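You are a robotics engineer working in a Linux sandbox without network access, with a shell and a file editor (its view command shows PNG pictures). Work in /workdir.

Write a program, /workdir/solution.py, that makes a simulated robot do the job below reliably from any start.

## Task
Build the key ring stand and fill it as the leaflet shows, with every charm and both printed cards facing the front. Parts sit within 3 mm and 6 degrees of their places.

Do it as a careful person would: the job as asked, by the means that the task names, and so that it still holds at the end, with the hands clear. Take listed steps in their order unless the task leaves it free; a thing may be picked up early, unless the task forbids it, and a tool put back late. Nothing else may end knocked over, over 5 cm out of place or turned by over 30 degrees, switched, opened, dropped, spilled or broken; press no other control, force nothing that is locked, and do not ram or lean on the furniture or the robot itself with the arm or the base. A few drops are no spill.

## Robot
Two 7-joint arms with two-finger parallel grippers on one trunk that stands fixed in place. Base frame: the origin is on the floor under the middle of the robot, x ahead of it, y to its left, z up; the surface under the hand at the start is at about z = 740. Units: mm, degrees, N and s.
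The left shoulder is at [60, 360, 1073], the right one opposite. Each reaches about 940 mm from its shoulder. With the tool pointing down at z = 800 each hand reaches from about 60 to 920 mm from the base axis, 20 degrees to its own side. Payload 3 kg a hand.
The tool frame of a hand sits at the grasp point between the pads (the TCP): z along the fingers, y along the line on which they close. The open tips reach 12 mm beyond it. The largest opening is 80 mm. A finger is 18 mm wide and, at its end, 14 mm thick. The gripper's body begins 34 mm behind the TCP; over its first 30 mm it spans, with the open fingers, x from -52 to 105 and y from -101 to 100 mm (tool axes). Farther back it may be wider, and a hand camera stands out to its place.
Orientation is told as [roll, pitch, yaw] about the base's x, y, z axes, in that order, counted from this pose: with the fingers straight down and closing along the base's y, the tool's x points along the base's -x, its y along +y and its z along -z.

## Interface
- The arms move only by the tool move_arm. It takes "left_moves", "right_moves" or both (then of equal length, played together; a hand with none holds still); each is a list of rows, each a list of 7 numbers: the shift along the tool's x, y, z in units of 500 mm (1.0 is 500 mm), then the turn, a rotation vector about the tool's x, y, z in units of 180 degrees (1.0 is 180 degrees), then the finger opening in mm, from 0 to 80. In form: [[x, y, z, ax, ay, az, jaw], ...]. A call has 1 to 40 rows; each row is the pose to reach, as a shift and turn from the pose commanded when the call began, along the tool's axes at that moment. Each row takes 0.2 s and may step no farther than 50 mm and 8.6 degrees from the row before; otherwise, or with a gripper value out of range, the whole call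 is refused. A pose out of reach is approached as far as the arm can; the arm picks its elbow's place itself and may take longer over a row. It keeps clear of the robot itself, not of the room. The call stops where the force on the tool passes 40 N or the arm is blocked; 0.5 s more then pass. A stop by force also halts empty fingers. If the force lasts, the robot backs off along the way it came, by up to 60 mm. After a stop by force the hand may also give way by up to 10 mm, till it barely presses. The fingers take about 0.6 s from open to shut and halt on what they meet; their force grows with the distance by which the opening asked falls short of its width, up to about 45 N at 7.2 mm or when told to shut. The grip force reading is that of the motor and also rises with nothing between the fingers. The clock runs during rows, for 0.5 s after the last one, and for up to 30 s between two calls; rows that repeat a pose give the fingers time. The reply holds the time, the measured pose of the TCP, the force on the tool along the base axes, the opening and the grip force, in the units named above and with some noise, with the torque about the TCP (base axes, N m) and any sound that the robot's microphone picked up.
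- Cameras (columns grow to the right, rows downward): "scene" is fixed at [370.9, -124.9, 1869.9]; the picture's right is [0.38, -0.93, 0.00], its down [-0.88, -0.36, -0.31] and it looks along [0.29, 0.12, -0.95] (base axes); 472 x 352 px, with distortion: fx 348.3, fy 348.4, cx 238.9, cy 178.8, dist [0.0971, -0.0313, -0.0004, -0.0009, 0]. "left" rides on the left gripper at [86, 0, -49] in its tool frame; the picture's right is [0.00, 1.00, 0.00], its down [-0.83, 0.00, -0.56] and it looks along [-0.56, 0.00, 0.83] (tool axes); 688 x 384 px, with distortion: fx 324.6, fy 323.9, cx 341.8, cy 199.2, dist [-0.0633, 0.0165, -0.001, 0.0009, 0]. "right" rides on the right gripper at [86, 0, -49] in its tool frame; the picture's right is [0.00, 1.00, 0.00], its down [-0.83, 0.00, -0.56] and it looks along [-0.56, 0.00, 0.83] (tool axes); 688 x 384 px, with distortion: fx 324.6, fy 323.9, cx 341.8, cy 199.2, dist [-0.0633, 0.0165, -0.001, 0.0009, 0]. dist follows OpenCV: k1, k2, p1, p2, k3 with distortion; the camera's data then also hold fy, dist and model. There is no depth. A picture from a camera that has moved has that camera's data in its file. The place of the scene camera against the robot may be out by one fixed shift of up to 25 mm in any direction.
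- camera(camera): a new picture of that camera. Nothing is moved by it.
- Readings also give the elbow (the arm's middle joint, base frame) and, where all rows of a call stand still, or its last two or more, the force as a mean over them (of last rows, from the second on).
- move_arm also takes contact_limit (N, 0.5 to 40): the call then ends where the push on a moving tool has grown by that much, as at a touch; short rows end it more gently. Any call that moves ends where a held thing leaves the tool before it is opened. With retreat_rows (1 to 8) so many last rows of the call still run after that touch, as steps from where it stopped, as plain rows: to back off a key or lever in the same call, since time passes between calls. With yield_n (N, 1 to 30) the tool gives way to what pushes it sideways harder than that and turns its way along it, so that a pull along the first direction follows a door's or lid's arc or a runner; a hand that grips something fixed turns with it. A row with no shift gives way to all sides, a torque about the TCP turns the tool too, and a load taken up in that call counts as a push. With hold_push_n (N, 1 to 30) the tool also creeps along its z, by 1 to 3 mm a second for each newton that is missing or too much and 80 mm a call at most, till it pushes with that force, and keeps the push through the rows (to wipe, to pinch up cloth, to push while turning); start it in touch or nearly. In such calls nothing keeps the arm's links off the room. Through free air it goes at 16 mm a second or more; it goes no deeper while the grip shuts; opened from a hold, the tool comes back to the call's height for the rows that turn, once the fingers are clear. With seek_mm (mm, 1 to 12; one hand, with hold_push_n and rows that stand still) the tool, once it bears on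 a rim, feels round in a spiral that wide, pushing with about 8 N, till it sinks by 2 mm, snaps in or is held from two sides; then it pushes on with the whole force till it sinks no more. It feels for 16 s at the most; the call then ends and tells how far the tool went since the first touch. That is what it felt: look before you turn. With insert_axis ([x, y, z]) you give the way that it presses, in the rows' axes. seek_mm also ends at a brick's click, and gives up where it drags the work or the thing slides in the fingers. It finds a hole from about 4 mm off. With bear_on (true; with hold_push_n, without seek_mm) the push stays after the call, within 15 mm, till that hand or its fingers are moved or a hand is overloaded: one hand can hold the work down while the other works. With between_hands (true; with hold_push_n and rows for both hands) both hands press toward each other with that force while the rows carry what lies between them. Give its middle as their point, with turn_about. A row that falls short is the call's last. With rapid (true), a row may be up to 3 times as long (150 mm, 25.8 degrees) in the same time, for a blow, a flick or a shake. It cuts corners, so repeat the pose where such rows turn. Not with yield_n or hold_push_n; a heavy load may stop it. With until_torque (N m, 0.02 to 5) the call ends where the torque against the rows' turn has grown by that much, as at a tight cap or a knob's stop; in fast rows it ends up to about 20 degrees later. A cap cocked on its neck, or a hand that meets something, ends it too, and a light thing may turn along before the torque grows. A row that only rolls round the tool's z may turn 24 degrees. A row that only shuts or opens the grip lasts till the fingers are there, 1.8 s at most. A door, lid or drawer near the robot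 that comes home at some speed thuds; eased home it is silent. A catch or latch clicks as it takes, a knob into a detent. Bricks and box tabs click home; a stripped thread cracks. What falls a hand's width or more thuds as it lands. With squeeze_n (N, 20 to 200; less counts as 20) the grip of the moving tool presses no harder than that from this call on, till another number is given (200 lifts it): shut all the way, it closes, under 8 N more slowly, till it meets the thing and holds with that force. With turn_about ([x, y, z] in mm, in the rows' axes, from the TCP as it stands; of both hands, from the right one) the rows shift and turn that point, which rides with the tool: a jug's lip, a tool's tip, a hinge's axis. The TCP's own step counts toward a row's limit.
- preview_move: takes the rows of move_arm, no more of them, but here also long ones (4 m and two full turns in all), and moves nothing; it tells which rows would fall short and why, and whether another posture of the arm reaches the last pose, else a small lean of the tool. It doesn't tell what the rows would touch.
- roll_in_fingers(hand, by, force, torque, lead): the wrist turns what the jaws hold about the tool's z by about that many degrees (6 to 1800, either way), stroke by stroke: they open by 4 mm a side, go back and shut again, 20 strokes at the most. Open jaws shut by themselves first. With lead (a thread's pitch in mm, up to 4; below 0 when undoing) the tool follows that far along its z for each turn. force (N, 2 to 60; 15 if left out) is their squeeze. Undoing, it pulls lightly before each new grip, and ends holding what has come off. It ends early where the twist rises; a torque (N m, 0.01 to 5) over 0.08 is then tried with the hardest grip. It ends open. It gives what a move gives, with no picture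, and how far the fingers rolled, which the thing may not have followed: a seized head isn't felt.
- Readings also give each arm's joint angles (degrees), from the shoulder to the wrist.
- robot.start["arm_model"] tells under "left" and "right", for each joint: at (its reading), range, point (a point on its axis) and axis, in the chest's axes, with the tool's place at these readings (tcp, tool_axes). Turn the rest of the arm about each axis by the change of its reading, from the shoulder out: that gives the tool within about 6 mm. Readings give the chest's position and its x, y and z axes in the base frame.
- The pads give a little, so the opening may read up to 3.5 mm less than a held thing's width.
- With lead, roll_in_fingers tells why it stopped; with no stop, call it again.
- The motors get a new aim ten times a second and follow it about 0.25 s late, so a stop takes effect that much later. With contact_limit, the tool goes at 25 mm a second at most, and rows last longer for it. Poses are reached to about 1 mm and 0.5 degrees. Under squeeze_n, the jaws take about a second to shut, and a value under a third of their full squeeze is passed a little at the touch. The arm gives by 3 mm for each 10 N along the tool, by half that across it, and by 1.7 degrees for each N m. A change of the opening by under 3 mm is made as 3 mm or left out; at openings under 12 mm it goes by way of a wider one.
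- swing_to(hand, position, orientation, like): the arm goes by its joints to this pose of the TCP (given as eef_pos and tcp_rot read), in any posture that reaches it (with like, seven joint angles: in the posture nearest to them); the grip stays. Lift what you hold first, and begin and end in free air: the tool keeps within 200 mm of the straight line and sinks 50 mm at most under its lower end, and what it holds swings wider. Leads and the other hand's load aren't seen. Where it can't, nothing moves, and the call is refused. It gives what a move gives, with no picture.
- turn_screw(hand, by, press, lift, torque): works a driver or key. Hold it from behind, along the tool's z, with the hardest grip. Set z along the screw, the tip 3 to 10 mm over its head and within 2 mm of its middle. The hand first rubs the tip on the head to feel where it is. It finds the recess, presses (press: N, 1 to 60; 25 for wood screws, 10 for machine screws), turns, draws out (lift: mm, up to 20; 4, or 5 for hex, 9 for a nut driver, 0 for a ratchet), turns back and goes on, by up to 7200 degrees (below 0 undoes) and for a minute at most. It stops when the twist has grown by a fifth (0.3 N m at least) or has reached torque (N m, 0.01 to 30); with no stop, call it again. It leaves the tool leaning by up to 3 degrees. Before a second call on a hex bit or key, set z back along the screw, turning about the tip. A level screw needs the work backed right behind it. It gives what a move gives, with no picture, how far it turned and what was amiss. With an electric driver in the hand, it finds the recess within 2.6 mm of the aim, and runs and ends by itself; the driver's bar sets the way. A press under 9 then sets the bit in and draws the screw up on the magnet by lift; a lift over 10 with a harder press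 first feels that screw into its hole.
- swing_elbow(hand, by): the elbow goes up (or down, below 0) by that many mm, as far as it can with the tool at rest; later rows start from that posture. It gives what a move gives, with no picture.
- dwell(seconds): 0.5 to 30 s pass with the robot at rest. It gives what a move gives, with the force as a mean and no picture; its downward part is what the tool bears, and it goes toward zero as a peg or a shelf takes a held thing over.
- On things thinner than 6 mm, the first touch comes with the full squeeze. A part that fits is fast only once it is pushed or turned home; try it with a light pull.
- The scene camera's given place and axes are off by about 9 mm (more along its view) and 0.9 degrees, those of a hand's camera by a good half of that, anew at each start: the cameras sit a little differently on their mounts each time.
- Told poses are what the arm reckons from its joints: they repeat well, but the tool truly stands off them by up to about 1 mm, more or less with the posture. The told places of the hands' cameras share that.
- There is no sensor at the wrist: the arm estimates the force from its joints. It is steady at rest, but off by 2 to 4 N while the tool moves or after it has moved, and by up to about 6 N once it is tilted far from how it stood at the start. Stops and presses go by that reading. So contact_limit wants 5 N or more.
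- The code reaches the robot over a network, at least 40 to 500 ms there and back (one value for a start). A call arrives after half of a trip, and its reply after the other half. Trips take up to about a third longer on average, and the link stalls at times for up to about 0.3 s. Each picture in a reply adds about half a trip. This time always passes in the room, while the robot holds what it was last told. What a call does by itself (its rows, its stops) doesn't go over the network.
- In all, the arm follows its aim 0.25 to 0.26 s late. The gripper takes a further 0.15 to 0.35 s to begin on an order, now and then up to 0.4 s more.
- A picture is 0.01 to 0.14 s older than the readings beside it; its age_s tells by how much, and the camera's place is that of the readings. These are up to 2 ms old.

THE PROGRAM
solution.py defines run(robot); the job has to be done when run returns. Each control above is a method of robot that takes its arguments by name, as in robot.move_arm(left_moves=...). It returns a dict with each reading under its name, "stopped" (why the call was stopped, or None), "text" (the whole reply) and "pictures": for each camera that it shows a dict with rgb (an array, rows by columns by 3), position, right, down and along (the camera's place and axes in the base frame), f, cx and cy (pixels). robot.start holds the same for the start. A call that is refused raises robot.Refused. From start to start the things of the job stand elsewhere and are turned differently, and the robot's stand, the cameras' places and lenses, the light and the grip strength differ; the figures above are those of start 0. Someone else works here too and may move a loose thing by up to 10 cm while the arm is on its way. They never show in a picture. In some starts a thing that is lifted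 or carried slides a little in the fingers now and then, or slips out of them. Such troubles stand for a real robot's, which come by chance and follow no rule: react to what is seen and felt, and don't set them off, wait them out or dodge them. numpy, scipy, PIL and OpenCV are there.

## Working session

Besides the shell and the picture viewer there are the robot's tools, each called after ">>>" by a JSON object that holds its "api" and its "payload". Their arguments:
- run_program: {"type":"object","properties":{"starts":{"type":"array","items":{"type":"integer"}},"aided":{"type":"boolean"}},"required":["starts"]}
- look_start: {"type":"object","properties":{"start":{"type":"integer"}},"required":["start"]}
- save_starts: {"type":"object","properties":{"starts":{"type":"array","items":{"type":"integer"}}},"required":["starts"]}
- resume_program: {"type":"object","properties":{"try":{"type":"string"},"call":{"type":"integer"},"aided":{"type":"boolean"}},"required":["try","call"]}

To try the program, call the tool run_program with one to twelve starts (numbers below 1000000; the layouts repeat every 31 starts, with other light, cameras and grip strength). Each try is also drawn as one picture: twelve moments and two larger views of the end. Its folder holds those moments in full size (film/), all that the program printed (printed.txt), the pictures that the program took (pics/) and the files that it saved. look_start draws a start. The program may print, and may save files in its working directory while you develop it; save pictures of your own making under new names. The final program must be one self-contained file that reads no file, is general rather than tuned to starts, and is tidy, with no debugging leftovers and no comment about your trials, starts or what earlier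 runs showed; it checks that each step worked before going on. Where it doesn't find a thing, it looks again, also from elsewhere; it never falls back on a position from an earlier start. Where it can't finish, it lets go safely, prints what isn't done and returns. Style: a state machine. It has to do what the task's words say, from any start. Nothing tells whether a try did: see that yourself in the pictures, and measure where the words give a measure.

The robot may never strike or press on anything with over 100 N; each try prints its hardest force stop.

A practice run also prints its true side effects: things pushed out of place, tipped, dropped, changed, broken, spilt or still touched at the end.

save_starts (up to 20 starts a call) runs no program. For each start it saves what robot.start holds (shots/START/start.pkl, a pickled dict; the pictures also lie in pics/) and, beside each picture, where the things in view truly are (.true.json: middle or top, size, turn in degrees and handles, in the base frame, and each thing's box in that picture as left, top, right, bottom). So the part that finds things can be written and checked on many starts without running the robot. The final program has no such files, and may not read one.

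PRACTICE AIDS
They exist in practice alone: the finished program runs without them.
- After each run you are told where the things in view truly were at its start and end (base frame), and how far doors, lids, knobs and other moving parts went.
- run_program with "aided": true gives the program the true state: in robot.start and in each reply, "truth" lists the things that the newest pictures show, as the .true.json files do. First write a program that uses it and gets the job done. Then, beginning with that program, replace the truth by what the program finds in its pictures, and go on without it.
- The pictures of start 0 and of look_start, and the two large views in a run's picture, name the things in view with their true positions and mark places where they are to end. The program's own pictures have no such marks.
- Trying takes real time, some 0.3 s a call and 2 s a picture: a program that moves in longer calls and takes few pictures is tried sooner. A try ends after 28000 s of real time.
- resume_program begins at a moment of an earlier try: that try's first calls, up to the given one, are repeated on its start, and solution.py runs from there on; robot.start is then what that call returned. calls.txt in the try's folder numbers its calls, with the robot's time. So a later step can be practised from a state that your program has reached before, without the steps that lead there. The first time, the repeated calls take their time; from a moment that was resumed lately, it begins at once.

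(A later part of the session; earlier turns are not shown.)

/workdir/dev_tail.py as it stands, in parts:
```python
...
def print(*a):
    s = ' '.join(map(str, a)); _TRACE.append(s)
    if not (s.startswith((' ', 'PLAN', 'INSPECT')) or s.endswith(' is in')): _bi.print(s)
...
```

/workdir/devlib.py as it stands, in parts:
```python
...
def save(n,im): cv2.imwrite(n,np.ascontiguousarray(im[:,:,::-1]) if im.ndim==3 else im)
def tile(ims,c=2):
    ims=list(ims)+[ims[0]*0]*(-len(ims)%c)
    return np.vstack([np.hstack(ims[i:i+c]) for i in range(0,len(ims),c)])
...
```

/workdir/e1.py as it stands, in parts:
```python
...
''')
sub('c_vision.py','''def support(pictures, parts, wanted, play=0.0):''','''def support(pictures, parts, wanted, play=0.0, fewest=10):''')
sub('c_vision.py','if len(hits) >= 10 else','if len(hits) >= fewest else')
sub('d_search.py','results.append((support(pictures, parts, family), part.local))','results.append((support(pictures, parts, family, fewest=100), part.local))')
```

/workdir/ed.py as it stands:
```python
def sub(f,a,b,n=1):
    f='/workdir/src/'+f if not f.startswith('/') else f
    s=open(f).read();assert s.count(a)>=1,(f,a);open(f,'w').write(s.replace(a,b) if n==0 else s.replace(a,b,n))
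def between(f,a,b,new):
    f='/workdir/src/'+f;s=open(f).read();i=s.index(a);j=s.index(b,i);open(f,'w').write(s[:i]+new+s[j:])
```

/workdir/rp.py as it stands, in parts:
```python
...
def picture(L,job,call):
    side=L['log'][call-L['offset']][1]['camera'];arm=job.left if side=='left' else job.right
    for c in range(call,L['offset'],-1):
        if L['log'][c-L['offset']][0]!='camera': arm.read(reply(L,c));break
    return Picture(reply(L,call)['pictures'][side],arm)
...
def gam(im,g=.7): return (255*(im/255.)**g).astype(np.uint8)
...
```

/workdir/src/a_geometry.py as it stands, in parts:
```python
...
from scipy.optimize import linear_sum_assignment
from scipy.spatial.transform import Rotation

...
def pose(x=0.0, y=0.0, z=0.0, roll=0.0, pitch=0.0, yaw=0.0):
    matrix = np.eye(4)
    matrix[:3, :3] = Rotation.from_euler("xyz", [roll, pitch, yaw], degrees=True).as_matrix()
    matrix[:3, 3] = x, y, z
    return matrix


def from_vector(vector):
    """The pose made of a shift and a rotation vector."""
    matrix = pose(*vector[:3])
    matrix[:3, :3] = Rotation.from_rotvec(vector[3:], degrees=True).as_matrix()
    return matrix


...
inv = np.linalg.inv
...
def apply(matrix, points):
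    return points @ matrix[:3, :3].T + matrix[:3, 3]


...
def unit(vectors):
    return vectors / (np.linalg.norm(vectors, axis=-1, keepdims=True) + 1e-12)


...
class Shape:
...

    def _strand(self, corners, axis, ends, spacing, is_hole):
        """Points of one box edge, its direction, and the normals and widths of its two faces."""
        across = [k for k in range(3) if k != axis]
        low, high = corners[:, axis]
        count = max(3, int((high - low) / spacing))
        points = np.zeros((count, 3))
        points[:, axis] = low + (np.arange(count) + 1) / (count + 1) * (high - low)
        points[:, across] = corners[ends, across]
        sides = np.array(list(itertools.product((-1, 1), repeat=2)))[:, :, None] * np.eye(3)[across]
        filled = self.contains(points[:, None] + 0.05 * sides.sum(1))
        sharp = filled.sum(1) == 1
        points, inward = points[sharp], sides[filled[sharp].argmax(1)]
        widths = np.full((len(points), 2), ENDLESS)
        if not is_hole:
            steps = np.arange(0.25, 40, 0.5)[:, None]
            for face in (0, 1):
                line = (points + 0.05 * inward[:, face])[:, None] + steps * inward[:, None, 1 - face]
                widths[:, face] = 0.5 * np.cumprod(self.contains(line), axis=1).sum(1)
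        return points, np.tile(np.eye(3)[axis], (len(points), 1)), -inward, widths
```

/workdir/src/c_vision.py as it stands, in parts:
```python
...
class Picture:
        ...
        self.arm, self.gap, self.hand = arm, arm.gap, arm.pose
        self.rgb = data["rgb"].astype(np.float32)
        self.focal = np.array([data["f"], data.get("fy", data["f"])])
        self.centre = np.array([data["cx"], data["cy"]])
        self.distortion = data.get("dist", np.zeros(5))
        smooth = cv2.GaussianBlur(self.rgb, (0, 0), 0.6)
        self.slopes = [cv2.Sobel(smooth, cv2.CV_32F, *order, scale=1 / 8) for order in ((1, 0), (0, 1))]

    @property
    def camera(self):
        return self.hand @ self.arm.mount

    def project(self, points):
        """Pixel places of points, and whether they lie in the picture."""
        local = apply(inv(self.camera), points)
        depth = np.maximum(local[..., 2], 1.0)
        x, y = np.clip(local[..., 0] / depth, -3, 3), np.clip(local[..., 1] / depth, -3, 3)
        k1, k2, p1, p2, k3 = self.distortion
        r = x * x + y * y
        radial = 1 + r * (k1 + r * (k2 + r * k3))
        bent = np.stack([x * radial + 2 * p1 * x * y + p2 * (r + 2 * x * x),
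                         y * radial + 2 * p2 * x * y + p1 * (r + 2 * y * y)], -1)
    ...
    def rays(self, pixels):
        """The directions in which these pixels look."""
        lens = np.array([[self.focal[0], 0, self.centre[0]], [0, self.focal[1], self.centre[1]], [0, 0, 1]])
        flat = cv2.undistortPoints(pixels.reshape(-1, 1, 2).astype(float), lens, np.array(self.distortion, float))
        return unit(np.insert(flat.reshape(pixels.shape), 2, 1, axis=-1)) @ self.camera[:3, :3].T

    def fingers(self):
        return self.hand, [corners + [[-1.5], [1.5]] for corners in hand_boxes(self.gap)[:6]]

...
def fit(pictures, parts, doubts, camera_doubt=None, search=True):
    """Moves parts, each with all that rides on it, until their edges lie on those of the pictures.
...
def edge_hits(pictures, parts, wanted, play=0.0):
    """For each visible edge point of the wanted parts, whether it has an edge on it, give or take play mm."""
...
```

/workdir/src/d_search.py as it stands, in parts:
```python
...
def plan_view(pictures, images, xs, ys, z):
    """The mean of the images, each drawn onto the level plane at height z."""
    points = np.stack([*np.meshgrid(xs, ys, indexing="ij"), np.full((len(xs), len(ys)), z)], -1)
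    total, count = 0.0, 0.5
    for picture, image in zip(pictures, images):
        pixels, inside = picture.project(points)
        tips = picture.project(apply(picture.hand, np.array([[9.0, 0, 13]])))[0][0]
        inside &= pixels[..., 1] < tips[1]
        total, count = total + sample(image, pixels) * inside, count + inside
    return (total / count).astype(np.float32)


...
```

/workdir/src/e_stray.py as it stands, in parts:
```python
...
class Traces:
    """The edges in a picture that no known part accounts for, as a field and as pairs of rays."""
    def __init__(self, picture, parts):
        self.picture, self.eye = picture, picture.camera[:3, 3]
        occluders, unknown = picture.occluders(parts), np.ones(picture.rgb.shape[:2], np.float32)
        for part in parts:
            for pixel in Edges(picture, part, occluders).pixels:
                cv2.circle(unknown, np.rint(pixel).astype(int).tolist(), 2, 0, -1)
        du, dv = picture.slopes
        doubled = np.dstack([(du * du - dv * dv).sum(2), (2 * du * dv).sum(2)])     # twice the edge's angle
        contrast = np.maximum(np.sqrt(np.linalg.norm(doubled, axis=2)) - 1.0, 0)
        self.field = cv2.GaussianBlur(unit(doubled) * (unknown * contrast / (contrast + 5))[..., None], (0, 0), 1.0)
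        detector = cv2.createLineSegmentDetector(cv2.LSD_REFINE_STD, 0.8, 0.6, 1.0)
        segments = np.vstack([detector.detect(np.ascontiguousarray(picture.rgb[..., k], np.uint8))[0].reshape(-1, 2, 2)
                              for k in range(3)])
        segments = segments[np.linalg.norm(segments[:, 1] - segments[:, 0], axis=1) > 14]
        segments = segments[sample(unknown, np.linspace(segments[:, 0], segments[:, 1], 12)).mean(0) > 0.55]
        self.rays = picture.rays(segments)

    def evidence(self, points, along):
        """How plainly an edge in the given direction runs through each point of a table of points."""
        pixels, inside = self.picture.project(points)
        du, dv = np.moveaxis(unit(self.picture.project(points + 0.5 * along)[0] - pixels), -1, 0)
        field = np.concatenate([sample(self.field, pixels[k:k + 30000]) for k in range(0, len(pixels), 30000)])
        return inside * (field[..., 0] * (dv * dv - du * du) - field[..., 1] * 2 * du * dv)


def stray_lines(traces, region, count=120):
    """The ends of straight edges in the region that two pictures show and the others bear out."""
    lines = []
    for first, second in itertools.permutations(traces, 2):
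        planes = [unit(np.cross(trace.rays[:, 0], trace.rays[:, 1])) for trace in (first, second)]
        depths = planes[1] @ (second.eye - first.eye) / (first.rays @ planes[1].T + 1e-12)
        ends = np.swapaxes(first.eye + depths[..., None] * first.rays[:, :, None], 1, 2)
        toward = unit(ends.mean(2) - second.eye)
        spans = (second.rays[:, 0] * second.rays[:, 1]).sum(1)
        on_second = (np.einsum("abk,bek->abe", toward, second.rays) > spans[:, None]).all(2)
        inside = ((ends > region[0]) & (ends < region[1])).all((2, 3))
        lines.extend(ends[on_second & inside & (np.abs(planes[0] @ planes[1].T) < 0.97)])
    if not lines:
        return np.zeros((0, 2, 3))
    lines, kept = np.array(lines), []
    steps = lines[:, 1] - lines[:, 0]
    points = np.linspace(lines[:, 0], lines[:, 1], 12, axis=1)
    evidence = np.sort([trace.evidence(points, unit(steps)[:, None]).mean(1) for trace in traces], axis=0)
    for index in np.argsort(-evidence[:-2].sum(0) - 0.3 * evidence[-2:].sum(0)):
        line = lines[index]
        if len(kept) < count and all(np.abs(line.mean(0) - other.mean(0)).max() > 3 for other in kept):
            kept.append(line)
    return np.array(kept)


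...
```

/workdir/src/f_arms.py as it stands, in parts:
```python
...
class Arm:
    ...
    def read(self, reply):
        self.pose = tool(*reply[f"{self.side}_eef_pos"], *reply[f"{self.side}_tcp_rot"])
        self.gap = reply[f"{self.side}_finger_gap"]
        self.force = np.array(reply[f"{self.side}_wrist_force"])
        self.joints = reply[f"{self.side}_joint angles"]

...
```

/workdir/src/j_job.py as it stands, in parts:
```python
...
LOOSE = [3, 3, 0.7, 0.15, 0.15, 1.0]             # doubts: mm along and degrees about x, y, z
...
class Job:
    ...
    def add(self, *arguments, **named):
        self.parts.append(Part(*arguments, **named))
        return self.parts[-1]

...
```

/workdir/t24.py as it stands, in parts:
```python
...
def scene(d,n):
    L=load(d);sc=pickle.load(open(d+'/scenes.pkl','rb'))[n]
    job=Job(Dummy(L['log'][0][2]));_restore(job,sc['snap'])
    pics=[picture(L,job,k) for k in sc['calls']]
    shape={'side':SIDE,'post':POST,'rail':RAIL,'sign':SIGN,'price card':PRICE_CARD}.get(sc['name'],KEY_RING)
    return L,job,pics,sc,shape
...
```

```bash
cd /workdir && echo "restore=_restore" >> rp.py && sed -i 's/;_restore(job/;restore(job/' t24.py && python t24.py runs/024_start74 runs/025_start{0,5,9,13,16,21,28}
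```

```text
024_start74 0 price card q 0.00 [815. 135. 930.] normal z 0.00 tilt 0 (np.float64(161.5430868196133), 'carded frog key ring', [733.0, 124.0, 791.0]) 4.4s
024_start74 1 red q 0.81 [588. 319. 796.] normal z 0.10 tilt 165 (np.float64(5.056832560436382), 'carded cat key ring', [583.0, 319.0, 795.0]) 4.1s
024_start74 2 red q 0.92 [659. -59. 860.] normal z 0.12 tilt 71 (np.float64(4.827248801399864), 'carded cat key ring', [654.0, -59.0, 859.0]) 3.6s
024_start74 3 white q 0.85 [588. 319. 796.] normal z 0.09 tilt 15 (np.float64(4.640441918975053), 'carded cat key ring', [583.0, 320.0, 795.0]) 3.5s
024_start74 4 blue q 0.84 [659.  22. 864.] normal z -0.08 tilt 159 (np.float64(3.9362628360818035), 'carded bear key ring', [655.0, 22.0, 863.0]) 4.1s
024_start74 5 blue q 0.97 [693. 154. 766.] normal z -0.92 tilt 88 (np.float64(5.576944595832223), 'carded bear key ring', [691.0, 154.0, 761.0]) 4.1s
024_start74 6 yellow q 0.92 [672.  34. 869.] normal z 0.48 tilt 31 (np.float64(4.522963781978147), 'carded pig key ring', [668.0, 34.0, 866.0]) 4.5s
025_start0 0 side q 0.83 [ 768. -164.  772.] normal z -0.00 tilt 63 (np.float64(0.953131123756115), 'stepped side', [768.0, -163.0, 773.0]) 3.6s
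025_start5 0 rail q 0.95 [ 686. -276.  762.] normal z -0.01 tilt 1 (np.float64(0.9546038528678379), 'slotted rail', [686.0, -276.0, 761.0]) 3.3s
025_start9 0 rail q 0.00 [ 590. -265.  862.] normal z 0.00 tilt 0 (np.float64(107.3669475097798), 'slotted rail', [580.0, -299.0, 761.0]) 3.2s
025_start13 0 side q 0.87 [ 802. -132.  794.] normal z -0.00 tilt 0 (np.float64(0.4290840139457131), 'stepped side', [802.0, -132.0, 794.0]) 3.3s
025_start16 0 side q 0.85 [748. -83. 773.] normal z -0.00 tilt 90 (np.float64(0.5562923908702138), 'stepped side', [748.0, -83.0, 773.0]) 3.1s
025_start21 0 rail q 0.96 [ 630. -326.  761.] normal z 0.01 tilt 0 (np.float64(0.13684332592345946), 'slotted rail', [630.0, -326.0, 761.0]) 4.1s
025_start28 0 side q 0.74 [ 756. -333.  776.] normal z -0.03 tilt 90 (np.float64(0.2492930152550292), 'stepped side', [756.0, -333.0, 776.0]) 3.6s
```

```bash
cd /workdir && cat > t25.py <<'E'
from t24 import *
ims=[]
for d,n in (('runs/024_start74',0),('runs/025_start9',0)):
    L,job,pics,sc,shape=scene(d,n)
    for root in [p for p in job.parts if p.carrier is None]: fit(pics,job.parts,{root:LOOSE},search=False)
    x,y=sc['held'][:2,3];r=max(130,np.abs(shape.points).max()+60)
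    tr=[Traces(p,job.parts) for p in pics];print([len(t.rays) for t in tr])
    lines=stray_lines(tr,np.array([[x-r,y-r,735],[x+r,y+r,970]]));print(len(lines));print(lines[:8].reshape(-1,6).round())
    for p in pics[1:3]:
        im=gam(p.rgb).copy()
        for l in lines: 
            q=p.project(l)[0];cv2.line(im,tuple(q[0].astype(int).tolist()),tuple(q[1].astype(int).tolist()),(0,0,255),1)
        ims.append(im)
save('v/p.png',tile(ims,2))
E
python t25.py
```

```text
[742, 671, 638, 532]
120
[[874. 138. 751. 874. 196. 750.]
 [874.  24. 750. 874. 157. 750.]
 [874. 172. 751. 874. 196. 751.]
 [873. 137. 753. 874. 170. 750.]
 [811. 144. 939. 811. 144. 933.]
 [874.  22. 750. 874.  88. 750.]
 [874. 171. 748. 874. 196. 748.]
 [873. 136. 749. 875. 169. 747.]]
[918, 551, 693, 624]
120
[[ 593. -316.  772.  593. -284.  772.]
 [ 581. -305.  772.  581. -346.  773.]
 [ 593. -271.  772.  593. -180.  771.]
 [ 593. -284.  772.  593. -180.  771.]
 [ 581. -191.  772.  581. -237.  772.]
 [ 581. -247.  772.  582. -295.  772.]
 [ 578. -295.  772.  578. -247.  772.]
 [ 578. -347.  773.  578. -303.  773.]]
```

View /workdir/v/p.png

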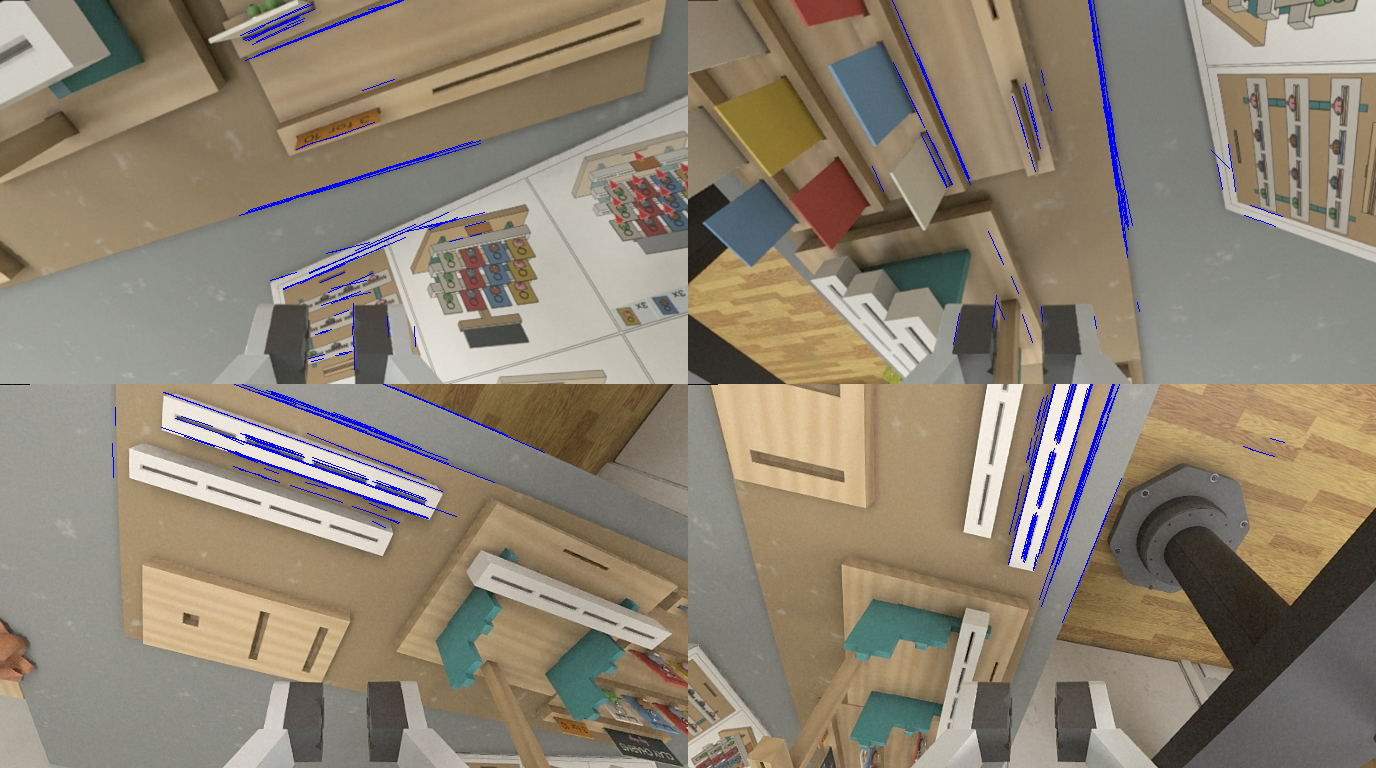

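```bash
cd /workdir && python - <<'E'
from ed import *
s=open('src/e_stray.py').read()
i=s.index('def stray_lines')
s=s[:i]+'''def stray_lines(traces, region, count=80):
    """The ends of straight edges in the region that two pictures show and the others bear out."""
    lines, sources = [], []
    for first, second in itertools.permutations(traces, 2):
        planes = [unit(np.cross(trace.rays[:, 0], trace.rays[:, 1])) for trace in (first, second)]
        depths = planes[1] @ (second.eye - first.eye) / (first.rays @ planes[1].T + 1e-12)
        ends = np.swapaxes(first.eye + depths[..., None] * first.rays[:, :, None], 1, 2)
        spans = (second.rays[:, 0] * second.rays[:, 1]).sum(1)
        valid = (np.einsum("abk,bek->abe", unit(ends.mean(2) - second.eye), second.rays) > spans[:, None]).all(2)
        valid &= ((ends > region[0]) & (ends < region[1])).all((2, 3)) & (np.abs(planes[0] @ planes[1].T) < 0.97)
        valid &= np.linalg.norm(ends[:, :, 1] - ends[:, :, 0], axis=2) > 15
        lines.extend(ends[valid])
        sources.extend((first, segment) for segment in np.nonzero(valid)[0])
    if not lines:
        return []
    lines, kept, used = np.array(lines), [], set()
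    points, ways = np.linspace(lines[:, 0], lines[:, 1], 12, axis=1), unit(lines[:, 1:] - lines[:, :1])
    for index in np.argsort(-sum(np.maximum(trace.evidence(points, ways).mean(1), 0) ** 0.5 for trace in traces)):
        line = lines[index]
        if sources[index] not in used and len(kept) < count and all(
                np.abs(line - other[::way]).max() > 3 for other in kept for way in (1, -1)):
            kept.append(line)
        used.add(sources[index])
    return kept


def line_frame(start, end):
    """A frame at the start of a line with its x along it."""
    hinge = np.cross([1, 0, 0], unit(end - start) + [0, 1e-6, 0])
    return from_vector(np.r_[start, unit(hinge) * np.degrees(np.arccos(unit(end - start)[0]))])


def swept_poses(shape, lines):
    """The poses in which an edge of the shape ends where one of the lines does, at every roll about it."""
    rolls, poses = np.array([pose(roll=angle) for angle in range(0, 360, 3)]), []
    for strand in np.flatnonzero(np.bincount(shape.strand) > 6):
        points = shape.points[shape.strand == strand]
        edge = points[[0, -1]] + np.outer([-1, 1], points[1] - points[0])
        for line, way, own_way in itertools.product(lines, (1, -1), (1, -1)):
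            if 0.55 < np.linalg.norm(line[1] - line[0]) / np.linalg.norm(edge[1] - edge[0]) < 1.08:
                poses.extend(line_frame(*line[::way]) @ rolls @ inv(line_frame(*edge[::own_way])))
    return np.array(poses).reshape(-1, 4, 4)


def find_fallen(pictures, parts, part, region, expected):
    """Moves a part to the pose, of any tilt, in which the pictures show it; returns how well they do."""
    shape, others = part.shape, [other for other in parts if other is not part]
    traces = [Traces(picture, others) for picture in pictures]
    guesses = np.concatenate([[expected], swept_poses(shape, stray_lines(traces, region))])
    for count, keep in ((14, 3000), (120, 3000)):
        some = np.random.default_rng(0).permutation(len(shape.points))[:count]
        points, along = (vectors[some] @ np.swapaxes(guesses[:, :3, :3], 1, 2) for vectors in (shape.points, shape.along))
        points += guesses[:, None, :3, 3]
        scores = sum(trace.evidence(points, along).mean(1) for trace in traces) - 9 * (points[..., 2].min(1) < region[0, 2])
        guesses = guesses[np.argsort(-scores)[:keep]]
    distinct = [expected]
    for guess in guesses:
        if len(distinct) < 7 and not any(shape.coincide(guess, other, 3) for other in distinct):
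            distinct.append(guess)
    results = []
    for part.local in distinct:
        fit(pictures, parts, {part: [1.5, 1.5, 1.5, 2, 2, 2]})
        hits = edge_hits(pictures, parts, [part])
        results.append((hits.sum() - 0.5 * len(hits), hits.sum() / max(len(hits), 100), part.local))
    _, quality, part.local = max(results, key=lambda result: result[0])
    return quality


'''
s=s.replace('''(0, 0), 1.0)
        detector''','''(0, 0), 1.3)
        detector''')
s=s.replace('''        du, dv = picture.slopes
''','''        unknown[picture.fingers_row:] = 0
        du, dv = picture.slopes
''')
open('src/e_stray.py','w').write(s)
sub('c_vision.py','''    def fingers(self):''','''    @property
    def fingers_row(self):
        """The row of the picture at which the fingers begin."""
        return int(self.project(apply(self.hand, np.array([9.0, 0, 13])))[0][1])

    def fingers(self):''')
sub('d_search.py','''        tips = picture.project(apply(picture.hand, np.array([[9.0, 0, 13]])))[0][0]
        inside &= pixels[..., 1] < tips[1]
''','''        inside &= pixels[..., 1] < picture.fingers_row
''')
sub('a_geometry.py','''    def _strand(self''','''    def coincide(self, first, second, within):
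        """Whether the shape's edges lie in the same places in both poses, be it turned over or not."""
        return KDTree(self.points).query(apply(inv(first) @ second, self.points))[0].max() < within

    def _strand(self''')
sub('a_geometry.py','from scipy.spatial.transform','from scipy.spatial import KDTree\nfrom scipy.spatial.transform')
sub('/workdir/t24.py',"[x+r,y+r,970]]))","[x+r,y+r,970]]),sc['held'])")
E
python t24.py runs/024_start74 runs/025_start{0,5,9,13,16,21,28} | sed 's/np.float64//'
```

```text
024_start74 0 price card q 0.51 [871. 115. 845.] normal z -0.60 tilt 138 ((148.90190499923037), 'carded frog key ring', [733.0, 124.0, 791.0]) 5.0s
024_start74 1 red q 0.80 [588. 319. 796.] normal z -0.10 tilt 15 ((5.07907465964482), 'carded cat key ring', [583.0, 319.0, 795.0]) 5.4s
024_start74 2 red q 0.92 [659. -59. 860.] normal z 0.13 tilt 71 ((4.862306564245749), 'carded cat key ring', [654.0, -59.0, 859.0]) 3.7s
024_start74 3 white q 0.90 [662. 253. 792.] normal z -0.08 tilt 4 ((4.500416950226329), 'carded frog key ring', [658.0, 253.0, 791.0]) 4.0s
024_start74 4 blue q 0.84 [658. -60. 860.] normal z -0.13 tilt 71 ((4.165215288644491), 'carded cat key ring', [654.0, -60.0, 859.0]) 4.3s
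024_start74 5 blue q 0.97 [693. 154. 766.] normal z 0.92 tilt 88 ((5.564789437724222), 'carded bear key ring', [691.0, 154.0, 761.0]) 3.6s
024_start74 6 yellow q 0.92 [672.  34. 869.] normal z 0.48 tilt 31 ((4.529624855433507), 'carded pig key ring', [668.0, 34.0, 866.0]) 4.2s
025_start0 0 side q 0.83 [ 768. -164.  772.] normal z -0.00 tilt 63 ((0.9555439015537459), 'stepped side', [768.0, -163.0, 773.0]) 7.5s
025_start5 0 rail q 0.95 [ 686. -276.  762.] normal z -0.02 tilt 1 ((0.5338357281643099), 'slotted rail', [686.0, -276.0, 761.0]) 9.3s
025_start9 0 rail q 0.92 [ 580. -299.  761.] normal z -0.01 tilt 1 ((0.40915610895520776), 'slotted rail', [580.0, -299.0, 761.0]) 8.6s
025_start13 0 side q 0.87 [ 802. -132.  794.] normal z -0.00 tilt 0 ((0.42669728741245116), 'stepped side', [802.0, -132.0, 794.0]) 9.7s
025_start16 0 side q 0.84 [748. -83. 773.] normal z -0.00 tilt 90 ((0.5335558649272787), 'stepped side', [748.0, -83.0, 773.0]) 7.8s
025_start21 0 rail q 0.96 [ 630. -326.  761.] normal z 0.01 tilt 0 ((0.11396104733708011), 'slotted rail', [630.0, -326.0, 761.0]) 7.9s
025_start28 0 side q 0.75 [ 756. -333.  776.] normal z -0.03 tilt 90 ((0.3185893890031073), 'stepped side', [756.0, -333.0, 776.0]) 7.8s
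```

```bash
cd /workdir && cat t15.py; grep -h "INSPECT \(post\|sign\)" runs/023_start*/trace.txt | cut -c1-80
```

```text
# dry run of all plans from the true layouts
from t6 import *
def layout(st):
    T=truth(st);D=pickle.load(open(f'shots/{st}/start.pkl','rb'));job=Job(Replay([D]))
    dx=50 if st in(3,8,13,17,18,25) else 0;dy=50 if st in(5,13,18,24) else -50 if st in(3,8,12,19) else 0
    b=[t for t in T if 'stand base' in t['name']][0]
    job.base=job.add('base',BASE,pose(*b['centre'][:2],DECK_Z,yaw=b['yaw']+90))
    h=job.add('parts holder',HOLDER,pose(795+dx,-320+dy,DECK_Z))
    for y in(90,20): job.add('side',SIDE,pose(0,y),h)
    job.add('post',POST,pose(0,-60,yaw=90),h)
    job.rack=job.add('card rack',RACK,pose(702.5+dx,270+dy,768))
    names=['sign','price card']+[dict(b='blue',w='white',y='yellow',r='red')[c] for c in 'bwyrrywbwbry']
    for n,s,(x,y,_) in zip(names,[SIGN,PRICE_CARD]+12*[KEY_RING],RACK_SLOTS): job.add(n,s,pose(x,y,2),job.rack,CARD_LEAN if s is KEY_RING else 0)
    R=[t for t in T if 'rail' in t['name']]
    if len(R)!=3: print('rails seen',len(R))
    for t in R: job.add('rail',RAIL,pose(*t['centre'][:2],773,yaw=t['yaw']+90))
    for k in range(len(R),3): job.add('rail',RAIL,pose(686-57*(k-len(R))+dx,-325+dy,773))
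    job.left.wall=job.rack.pose[1,3]+RACK_TO_WALL
    job.site=building_site(job.base,job.rack,job.parts,job.left)
    job.stages=leaflet(job.base);job.seats=sum(job.stages,[]);return job
if __name__=='__main__':
    for st in map(int,sys.argv[1:]):
        print(st);dry(layout(st),len(sys.argv)==2)
INSPECT post [-0.4 -0.3 -0.8  0.1 -0.5 -0. ] 0.98
INSPECT sign [-0.1  0.  -2.8  0.1 -0.1 -0. ] 0.85
INSPECT post [-0.   0.1 -0.  -0.  -0.  -0. ] 0.65
INSPECT sign [-0.   0.  -1.9 -0.1 -0.   0. ] 0.85
INSPECT post [-0.4 -0.1 -0.9 -0.1 -0.5  0. ] 0.72
INSPECT post [-0.2 -0.2 -0.7  0.1 -0.3 -0. ] 1.0
INSPECT sign [-0.   0.  -1.8  0.2 -0.  -0. ] 0.85
INSPECT post [ 0.1  0.1 -2.7 -0.3  0.5 -0. ] 0.81
INSPECT post [ 0.1 -0.1 -2.3 -0.   0.7  0.1] 0.85
INSPECT sign [-0.   0.  -2.1  0.2 -0.  -0. ] 0.85
INSPECT post [-0.   0.1 -0.2  0.  -0.1 -0. ] 0.63
INSPECT sign [-0.  -0.  -2.2 -0.  -0.   0. ] 0.85
INSPECT post [-0.1 -0.2 -0.2  0.1 -0.2  0. ] 0.71
INSPECT sign [-0.   0.  -2.7  0.1 -0.  -0. ] 0.85
```

```bash
cd /workdir; ls; wc -l src/*; cat src/a_geometry.py src/b_kit.py
```

```text
brief.py
calL.npy
calR.npy
dev1.py
dev_tail.py
dev_tail_survey.py
devlib.py
e1.py
e2.py
e3.py
e4.py
e5.py
e6.py
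e7.py
e8.py
ed.py
h.py
head.py
hook1.py
hook_drop.py
ik.py
lib.py
mk.py
odd.py
pics
replay.py
rp.py
runs
shots
show.sh
solution.py
src
src_bak
src_bak2
start0
t1.py
t10.py
t11.py
t12.py
t13.py
t14.py
t15.py
t16.py
t17.py
t18.py
t19.py
t2.py
t20.py
t21.py
t22.py
t23.py
t24.py
t25.py
t3.py
t4.py
t5.py
t6.py
t7.py
t8.py
t9.py
v
  151 src/a_geometry.py
   85 src/b_kit.py
  189 src/c_vision.py
  146 src/d_search.py
   99 src/e_stray.py
  130 src/f_arms.py
  247 src/g_plans.py
  522 src/j_job.py
 1569 total
"""Builds the key ring stand and fills it in the order of the leaflet.

The hand cameras are calibrated on the kit, and every part is measured by fitting its edges just
before it is taken and just before it is set in. Units: mm, degrees; poses are 4 x 4 matrices.
"""
import itertools
from dataclasses import dataclass
from enum import Enum

import cv2
import numpy as np
from scipy.ndimage import gaussian_filter1d
from scipy.optimize import linear_sum_assignment
from scipy.spatial import KDTree
from scipy.spatial.transform import Rotation


# ------------------------------------------------------------------------------------ geometry

def pose(x=0.0, y=0.0, z=0.0, roll=0.0, pitch=0.0, yaw=0.0):
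    matrix = np.eye(4)
    matrix[:3, :3] = Rotation.from_euler("xyz", [roll, pitch, yaw], degrees=True).as_matrix()
    matrix[:3, 3] = x, y, z
    return matrix


def from_vector(vector):
    """The pose made of a shift and a rotation vector."""
    matrix = pose(*vector[:3])
    matrix[:3, :3] = Rotation.from_rotvec(vector[3:], degrees=True).as_matrix()
    return matrix


def to_vector(matrix):
    return np.r_[matrix[:3, 3], Rotation.from_matrix(matrix[:3, :3]).as_rotvec(degrees=True)]


inv = np.linalg.inv
ENDLESS = 1e6
DOWNWARD = np.diag([-1.0, 1.0, -1.0, 1.0])


def tool(x=0.0, y=0.0, z=0.0, roll=0.0, pitch=0.0, yaw=0.0):
    """A pose of the tool, counted from fingers straight down."""
    return pose(x, y, z, roll, pitch, yaw) @ DOWNWARD


def raised(matrix, by):
    return pose(z=by) @ matrix


def apply(matrix, points):
    return points @ matrix[:3, :3].T + matrix[:3, 3]


def heading(matrix):
    return np.degrees(np.arctan2(matrix[1, 0], matrix[0, 0]))


def wrapped(angle):
    return (angle + 180) % 360 - 180


def unit(vectors):
    return vectors / (np.linalg.norm(vectors, axis=-1, keepdims=True) + 1e-12)


def box(x, y, z):
    """Low and high corner of a box; a single number is a half width about zero."""
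    return np.array([(-span, span) if np.isscalar(span) else span for span in (x, y, z)], float).T


class Solids:
    """A set of boxes in the base frame, for tests of sight and of clearance."""

    def __init__(self, placed_boxes):
        frames = np.array([frame for frame, boxes in placed_boxes for _ in boxes]).reshape(-1, 4, 4)
        corners = np.array([b for _, boxes in placed_boxes for b in boxes]).reshape(-1, 2, 3)
        self.axes = frames[:, :3, :3]
        self.half = (corners[:, 1] - corners[:, 0]) / 2
        self.centre = np.einsum("nij,nj->ni", self.axes, corners.mean(1)) + frames[:, :3, 3]

    def hide(self, points, eye):
        """Which of the points cannot be seen from the eye."""
        start = np.einsum("nji,nj->ni", self.axes, eye - self.centre)
        rays = np.einsum("nji,pj->pni", self.axes, points - eye, optimize=True) + 1e-9
        middle, spread = -start / rays, self.half / np.abs(rays)
        enter, leave = (middle - spread).max(2), (middle + spread).min(2)
        return ((enter < leave) & (enter < 1) & (enter > 0)).any(1)

    def clearances(self, other):
        """For each box a lower bound of its distance from the other set; below zero in overlap."""
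        offset = other.centre[None] - self.centre[:, None]
        turn = np.abs(np.einsum("aji,bjk->abik", self.axes, other.axes, optimize=True))
        mine = (np.abs(np.einsum("aji,abj->abi", self.axes, offset)) - self.half[:, None]
                - np.einsum("abik,bk->abi", turn, other.half))
        theirs = (np.abs(np.einsum("bji,abj->abi", other.axes, offset)) - other.half[None]
                  - np.einsum("abik,ai->abk", turn, self.half))
        heights = [(np.abs(solids.axes[:, 2]) * solids.half).sum(1) for solids in (self, other)]
        vertical = np.abs(offset[..., 2]) - np.add.outer(*heights)
        return np.max([mine.max(2), theirs.max(2), vertical], axis=0).min(1, initial=np.inf)


class Shape:
    """A rigid thing made of boxes less holes, with points strung along its sharp edges.

    Holes open at its top, some by way of a wider mouth. Lumps take up room and block the view.
    Neither mouths nor lumps have edges worth measuring.
    """

    def __init__(self, boxes, holes=(), mouths=(), lumps=(), spacing=3.0):
        self.boxes, self.hollows, self.bulk = list(boxes), [*holes, *mouths], [*boxes, *lumps]
        strands = [self._strand(corners, axis, ends, spacing, is_hole)
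                   for group, is_hole in ((boxes, False), (holes, True))
                   for corners in group for axis in range(3)
                   for ends in itertools.product((0, 1), repeat=2)]
        self.points, self.along, self.normals, self.widths = map(np.concatenate, zip(*strands))
        self.strand = np.repeat(np.arange(len(strands)), [len(strand[0]) for strand in strands])
        self.lookouts = self.points + 0.1 * self.normals.sum(1)
        self.lookouts[self.widths[:, 0] == ENDLESS, 2] = max(high[2] for _, high in boxes) + 0.1

    def contains(self, points):
        def within(group):
            return sum((((points > low) & (points < high)).all(-1) for low, high in group), False)
        return (within(self.boxes) > 0) & (within(self.hollows) == 0)

    def coincide(self, first, second, within):
        """Whether the shape's edges lie in the same places in both poses, be it turned over or not."""
        return KDTree(self.points).query(apply(inv(first) @ second, self.points))[0].max() < within

    def _strand(self, corners, axis, ends, spacing, is_hole):
        """Points of one box edge, its direction, and the normals and widths of its two faces."""
        across = [k for k in range(3) if k != axis]
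        low, high = corners[:, axis]
        count = max(3, int((high - low) / spacing))
        points = np.zeros((count, 3))
        points[:, axis] = low + (np.arange(count) + 1) / (count + 1) * (high - low)
        points[:, across] = corners[ends, across]
        sides = np.array(list(itertools.product((-1, 1), repeat=2)))[:, :, None] * np.eye(3)[across]
        filled = self.contains(points[:, None] + 0.05 * sides.sum(1))
        sharp = filled.sum(1) == 1
        points, inward = points[sharp], sides[filled[sharp].argmax(1)]
        widths = np.full((len(points), 2), ENDLESS)
        if not is_hole:
            steps = np.arange(0.25, 40, 0.5)[:, None]
            for face in (0, 1):
                line = (points + 0.05 * inward[:, face])[:, None] + steps * inward[:, None, 1 - face]
                widths[:, face] = 0.5 * np.cumprod(self.contains(line), axis=1).sum(1)
        return points, np.tile(np.eye(3)[axis], (len(points), 1)), -inward, widths


# ------------------------------------------------------------------------------------- the kit
# The frame of the stand lies in the middle of the base's top, x to the back and y to the left.
# A part has its origin where it meets the rim of its seat; a rail has it on its top.

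BOARD_Z, BOARD_DEPTH = 749.0, 325.0
DECK_Z = BOARD_Z + 20          # top of the base and of the parts holder
SEAT_DEPTH = 12.0              # of every slot and hole
STEPS = ((-48.0, 14.0), (0.0, 42.0), (48.0, 70.0))     # x and height, from the front
COLUMNS = {"yellow": 85.5, "blue": 28.5, "red": -28.5, "white": -85.5}
CARD_COLOURS = {"yellow": (0.50, 0.41, 0.09), "blue": (0.21, 0.33, 0.46),
                "red": (0.66, 0.18, 0.16), "white": (0.36, 0.34, 0.30)}
RACK_ROWS = (-112.5, -37.5, 37.5, 112.5)
RACK_COLUMNS = (-96.0, -32.0, 32.0, 96.0)


def slot(x, y, across, along, heights=(-SEAT_DEPTH, 0)):
    return box((x - across / 2, x + across / 2), (y - along / 2, y + along / 2), heights)


BASE = Shape([box(102, 125, (-20, 0))],
             [slot(0, 85, 81, 10), slot(0, -85, 81, 10), slot(82, 0, 17, 17), slot(-88, 0, 3.2, 61.5)])
BASE_FEET = np.array(list(itertools.product((-82.0, 82.0), (-105.0, 105.0), [-20.0])))
SIDE = Shape([box(40, 4.5, (-SEAT_DEPTH, 0))]
             + [box((max(x - 24, -68), min(x + 24, 68)), 4.5, (0, top)) for x, top in STEPS]
             + [box((x - 6, x + 6), 4.5, (top, top + 7)) for x, top in STEPS]
             + [box((x - 4, x + 4), 2.5, (top + 7, top + 9)) for x, top in STEPS], spacing=2.0)
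POST = Shape([box(8, 8, (-10, 158)), box(8, 68, (158, 176))], [slot(0, 0, 2.8, 131, (164, 174.5))],
             [slot(0, 0, 5.4, 134, (174.5, 176))], lumps=[box(6, 6, (-SEAT_DEPTH, -10))], spacing=2.0)
RAIL = Shape([box(13, 120, (-24, 0))], [slot(0, y, 2.8, 47, (-SEAT_DEPTH, -1.5)) for y in COLUMNS.values()],
             [slot(0, y, 5.2, 50, (-1.5, 0)) for y in COLUMNS.values()])
SIGN = Shape([box(1, 65, (-SEAT_DEPTH, 44))], spacing=2.0)
PRICE_CARD = Shape([box(1, 30, (-SEAT_DEPTH, 26))], spacing=2.0)
KEY_RING = Shape([box(1, 23, (-SEAT_DEPTH, 54))], spacing=2.0,
                 lumps=[box((-10, -1), 11, (4, 26)), box((-4, -1), 9, (26, 41))])
HOLDER = Shape([box(60, 115, (-20, 0))], [slot(0, 90, 81, 10), slot(0, 20, 81, 10), slot(0, -60, 17, 17)])
RACK_SLOTS = [(RACK_ROWS[3], 50, 131.5), (RACK_ROWS[3], -85, 61.5),
              *((x, y, 47.5) for x in RACK_ROWS[:3] for y in RACK_COLUMNS)]
RACK = Shape([box((x - 11, x + 11), 128, (-19, 0)) for x in RACK_ROWS] + [box(112.5, 128, (-19, -13))],
             [slot(x, y, 3.2, length, (-10, 0)) for x, y, length in RACK_SLOTS])


def tipped(lean):
    """Tips a part forward about its foot."""
    return pose(z=-SEAT_DEPTH, pitch=-lean) @ pose(z=SEAT_DEPTH)


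class Part:
    """A thing that lies loose (no carrier), sits in another thing, or is held by an arm."""

    def __init__(self, name, shape, local, carrier=None, lean=0.0):
        self.name, self.shape = name, shape
        self.put(local, carrier, lean)

    def put(self, local, carrier, lean=0.0):
        """lean is how far the part tips forward in its slot until the fingers right it."""
        self.local, self.carrier, self.lean = local @ tipped(lean), carrier, lean

    @property
    def upright(self):
        return self.pose @ tipped(-self.lean)

    @property
    def pose(self):
        return self.local if self.carrier is None else self.carrier.pose @ self.local

    def rides_on(self, other):
        carrier = self.carrier
        return self is other or carrier is other or (isinstance(carrier, Part) and carrier.rides_on(other))

    @property
    def root(self):
        return self.carrier.root if isinstance(self.carrier, Part) else self


def hand_boxes(gap):
    """The room that a hand takes up, in its tool frame."""
    half = gap / 2
    fingers = [box(width, sorted((side * half, side * (half + thickness))), height)
               for side in (-1, 1)
               for width, thickness, height in ((9, 14, (-7, 12)), (10.5, 20, (-19, -7)), (10.5, 24, (-34, -19)))]
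    return [*fingers, box(19, 101, (-107, -34)), box((-52, -30), 17, (-80, -44)),
            box((76, 106), 14, (-80, -49)), box((19, 91), 9, (-100, -62)),
            box(44, 44, (-260, -108)), box(26, (-90, 101), (-150, -107))]
```

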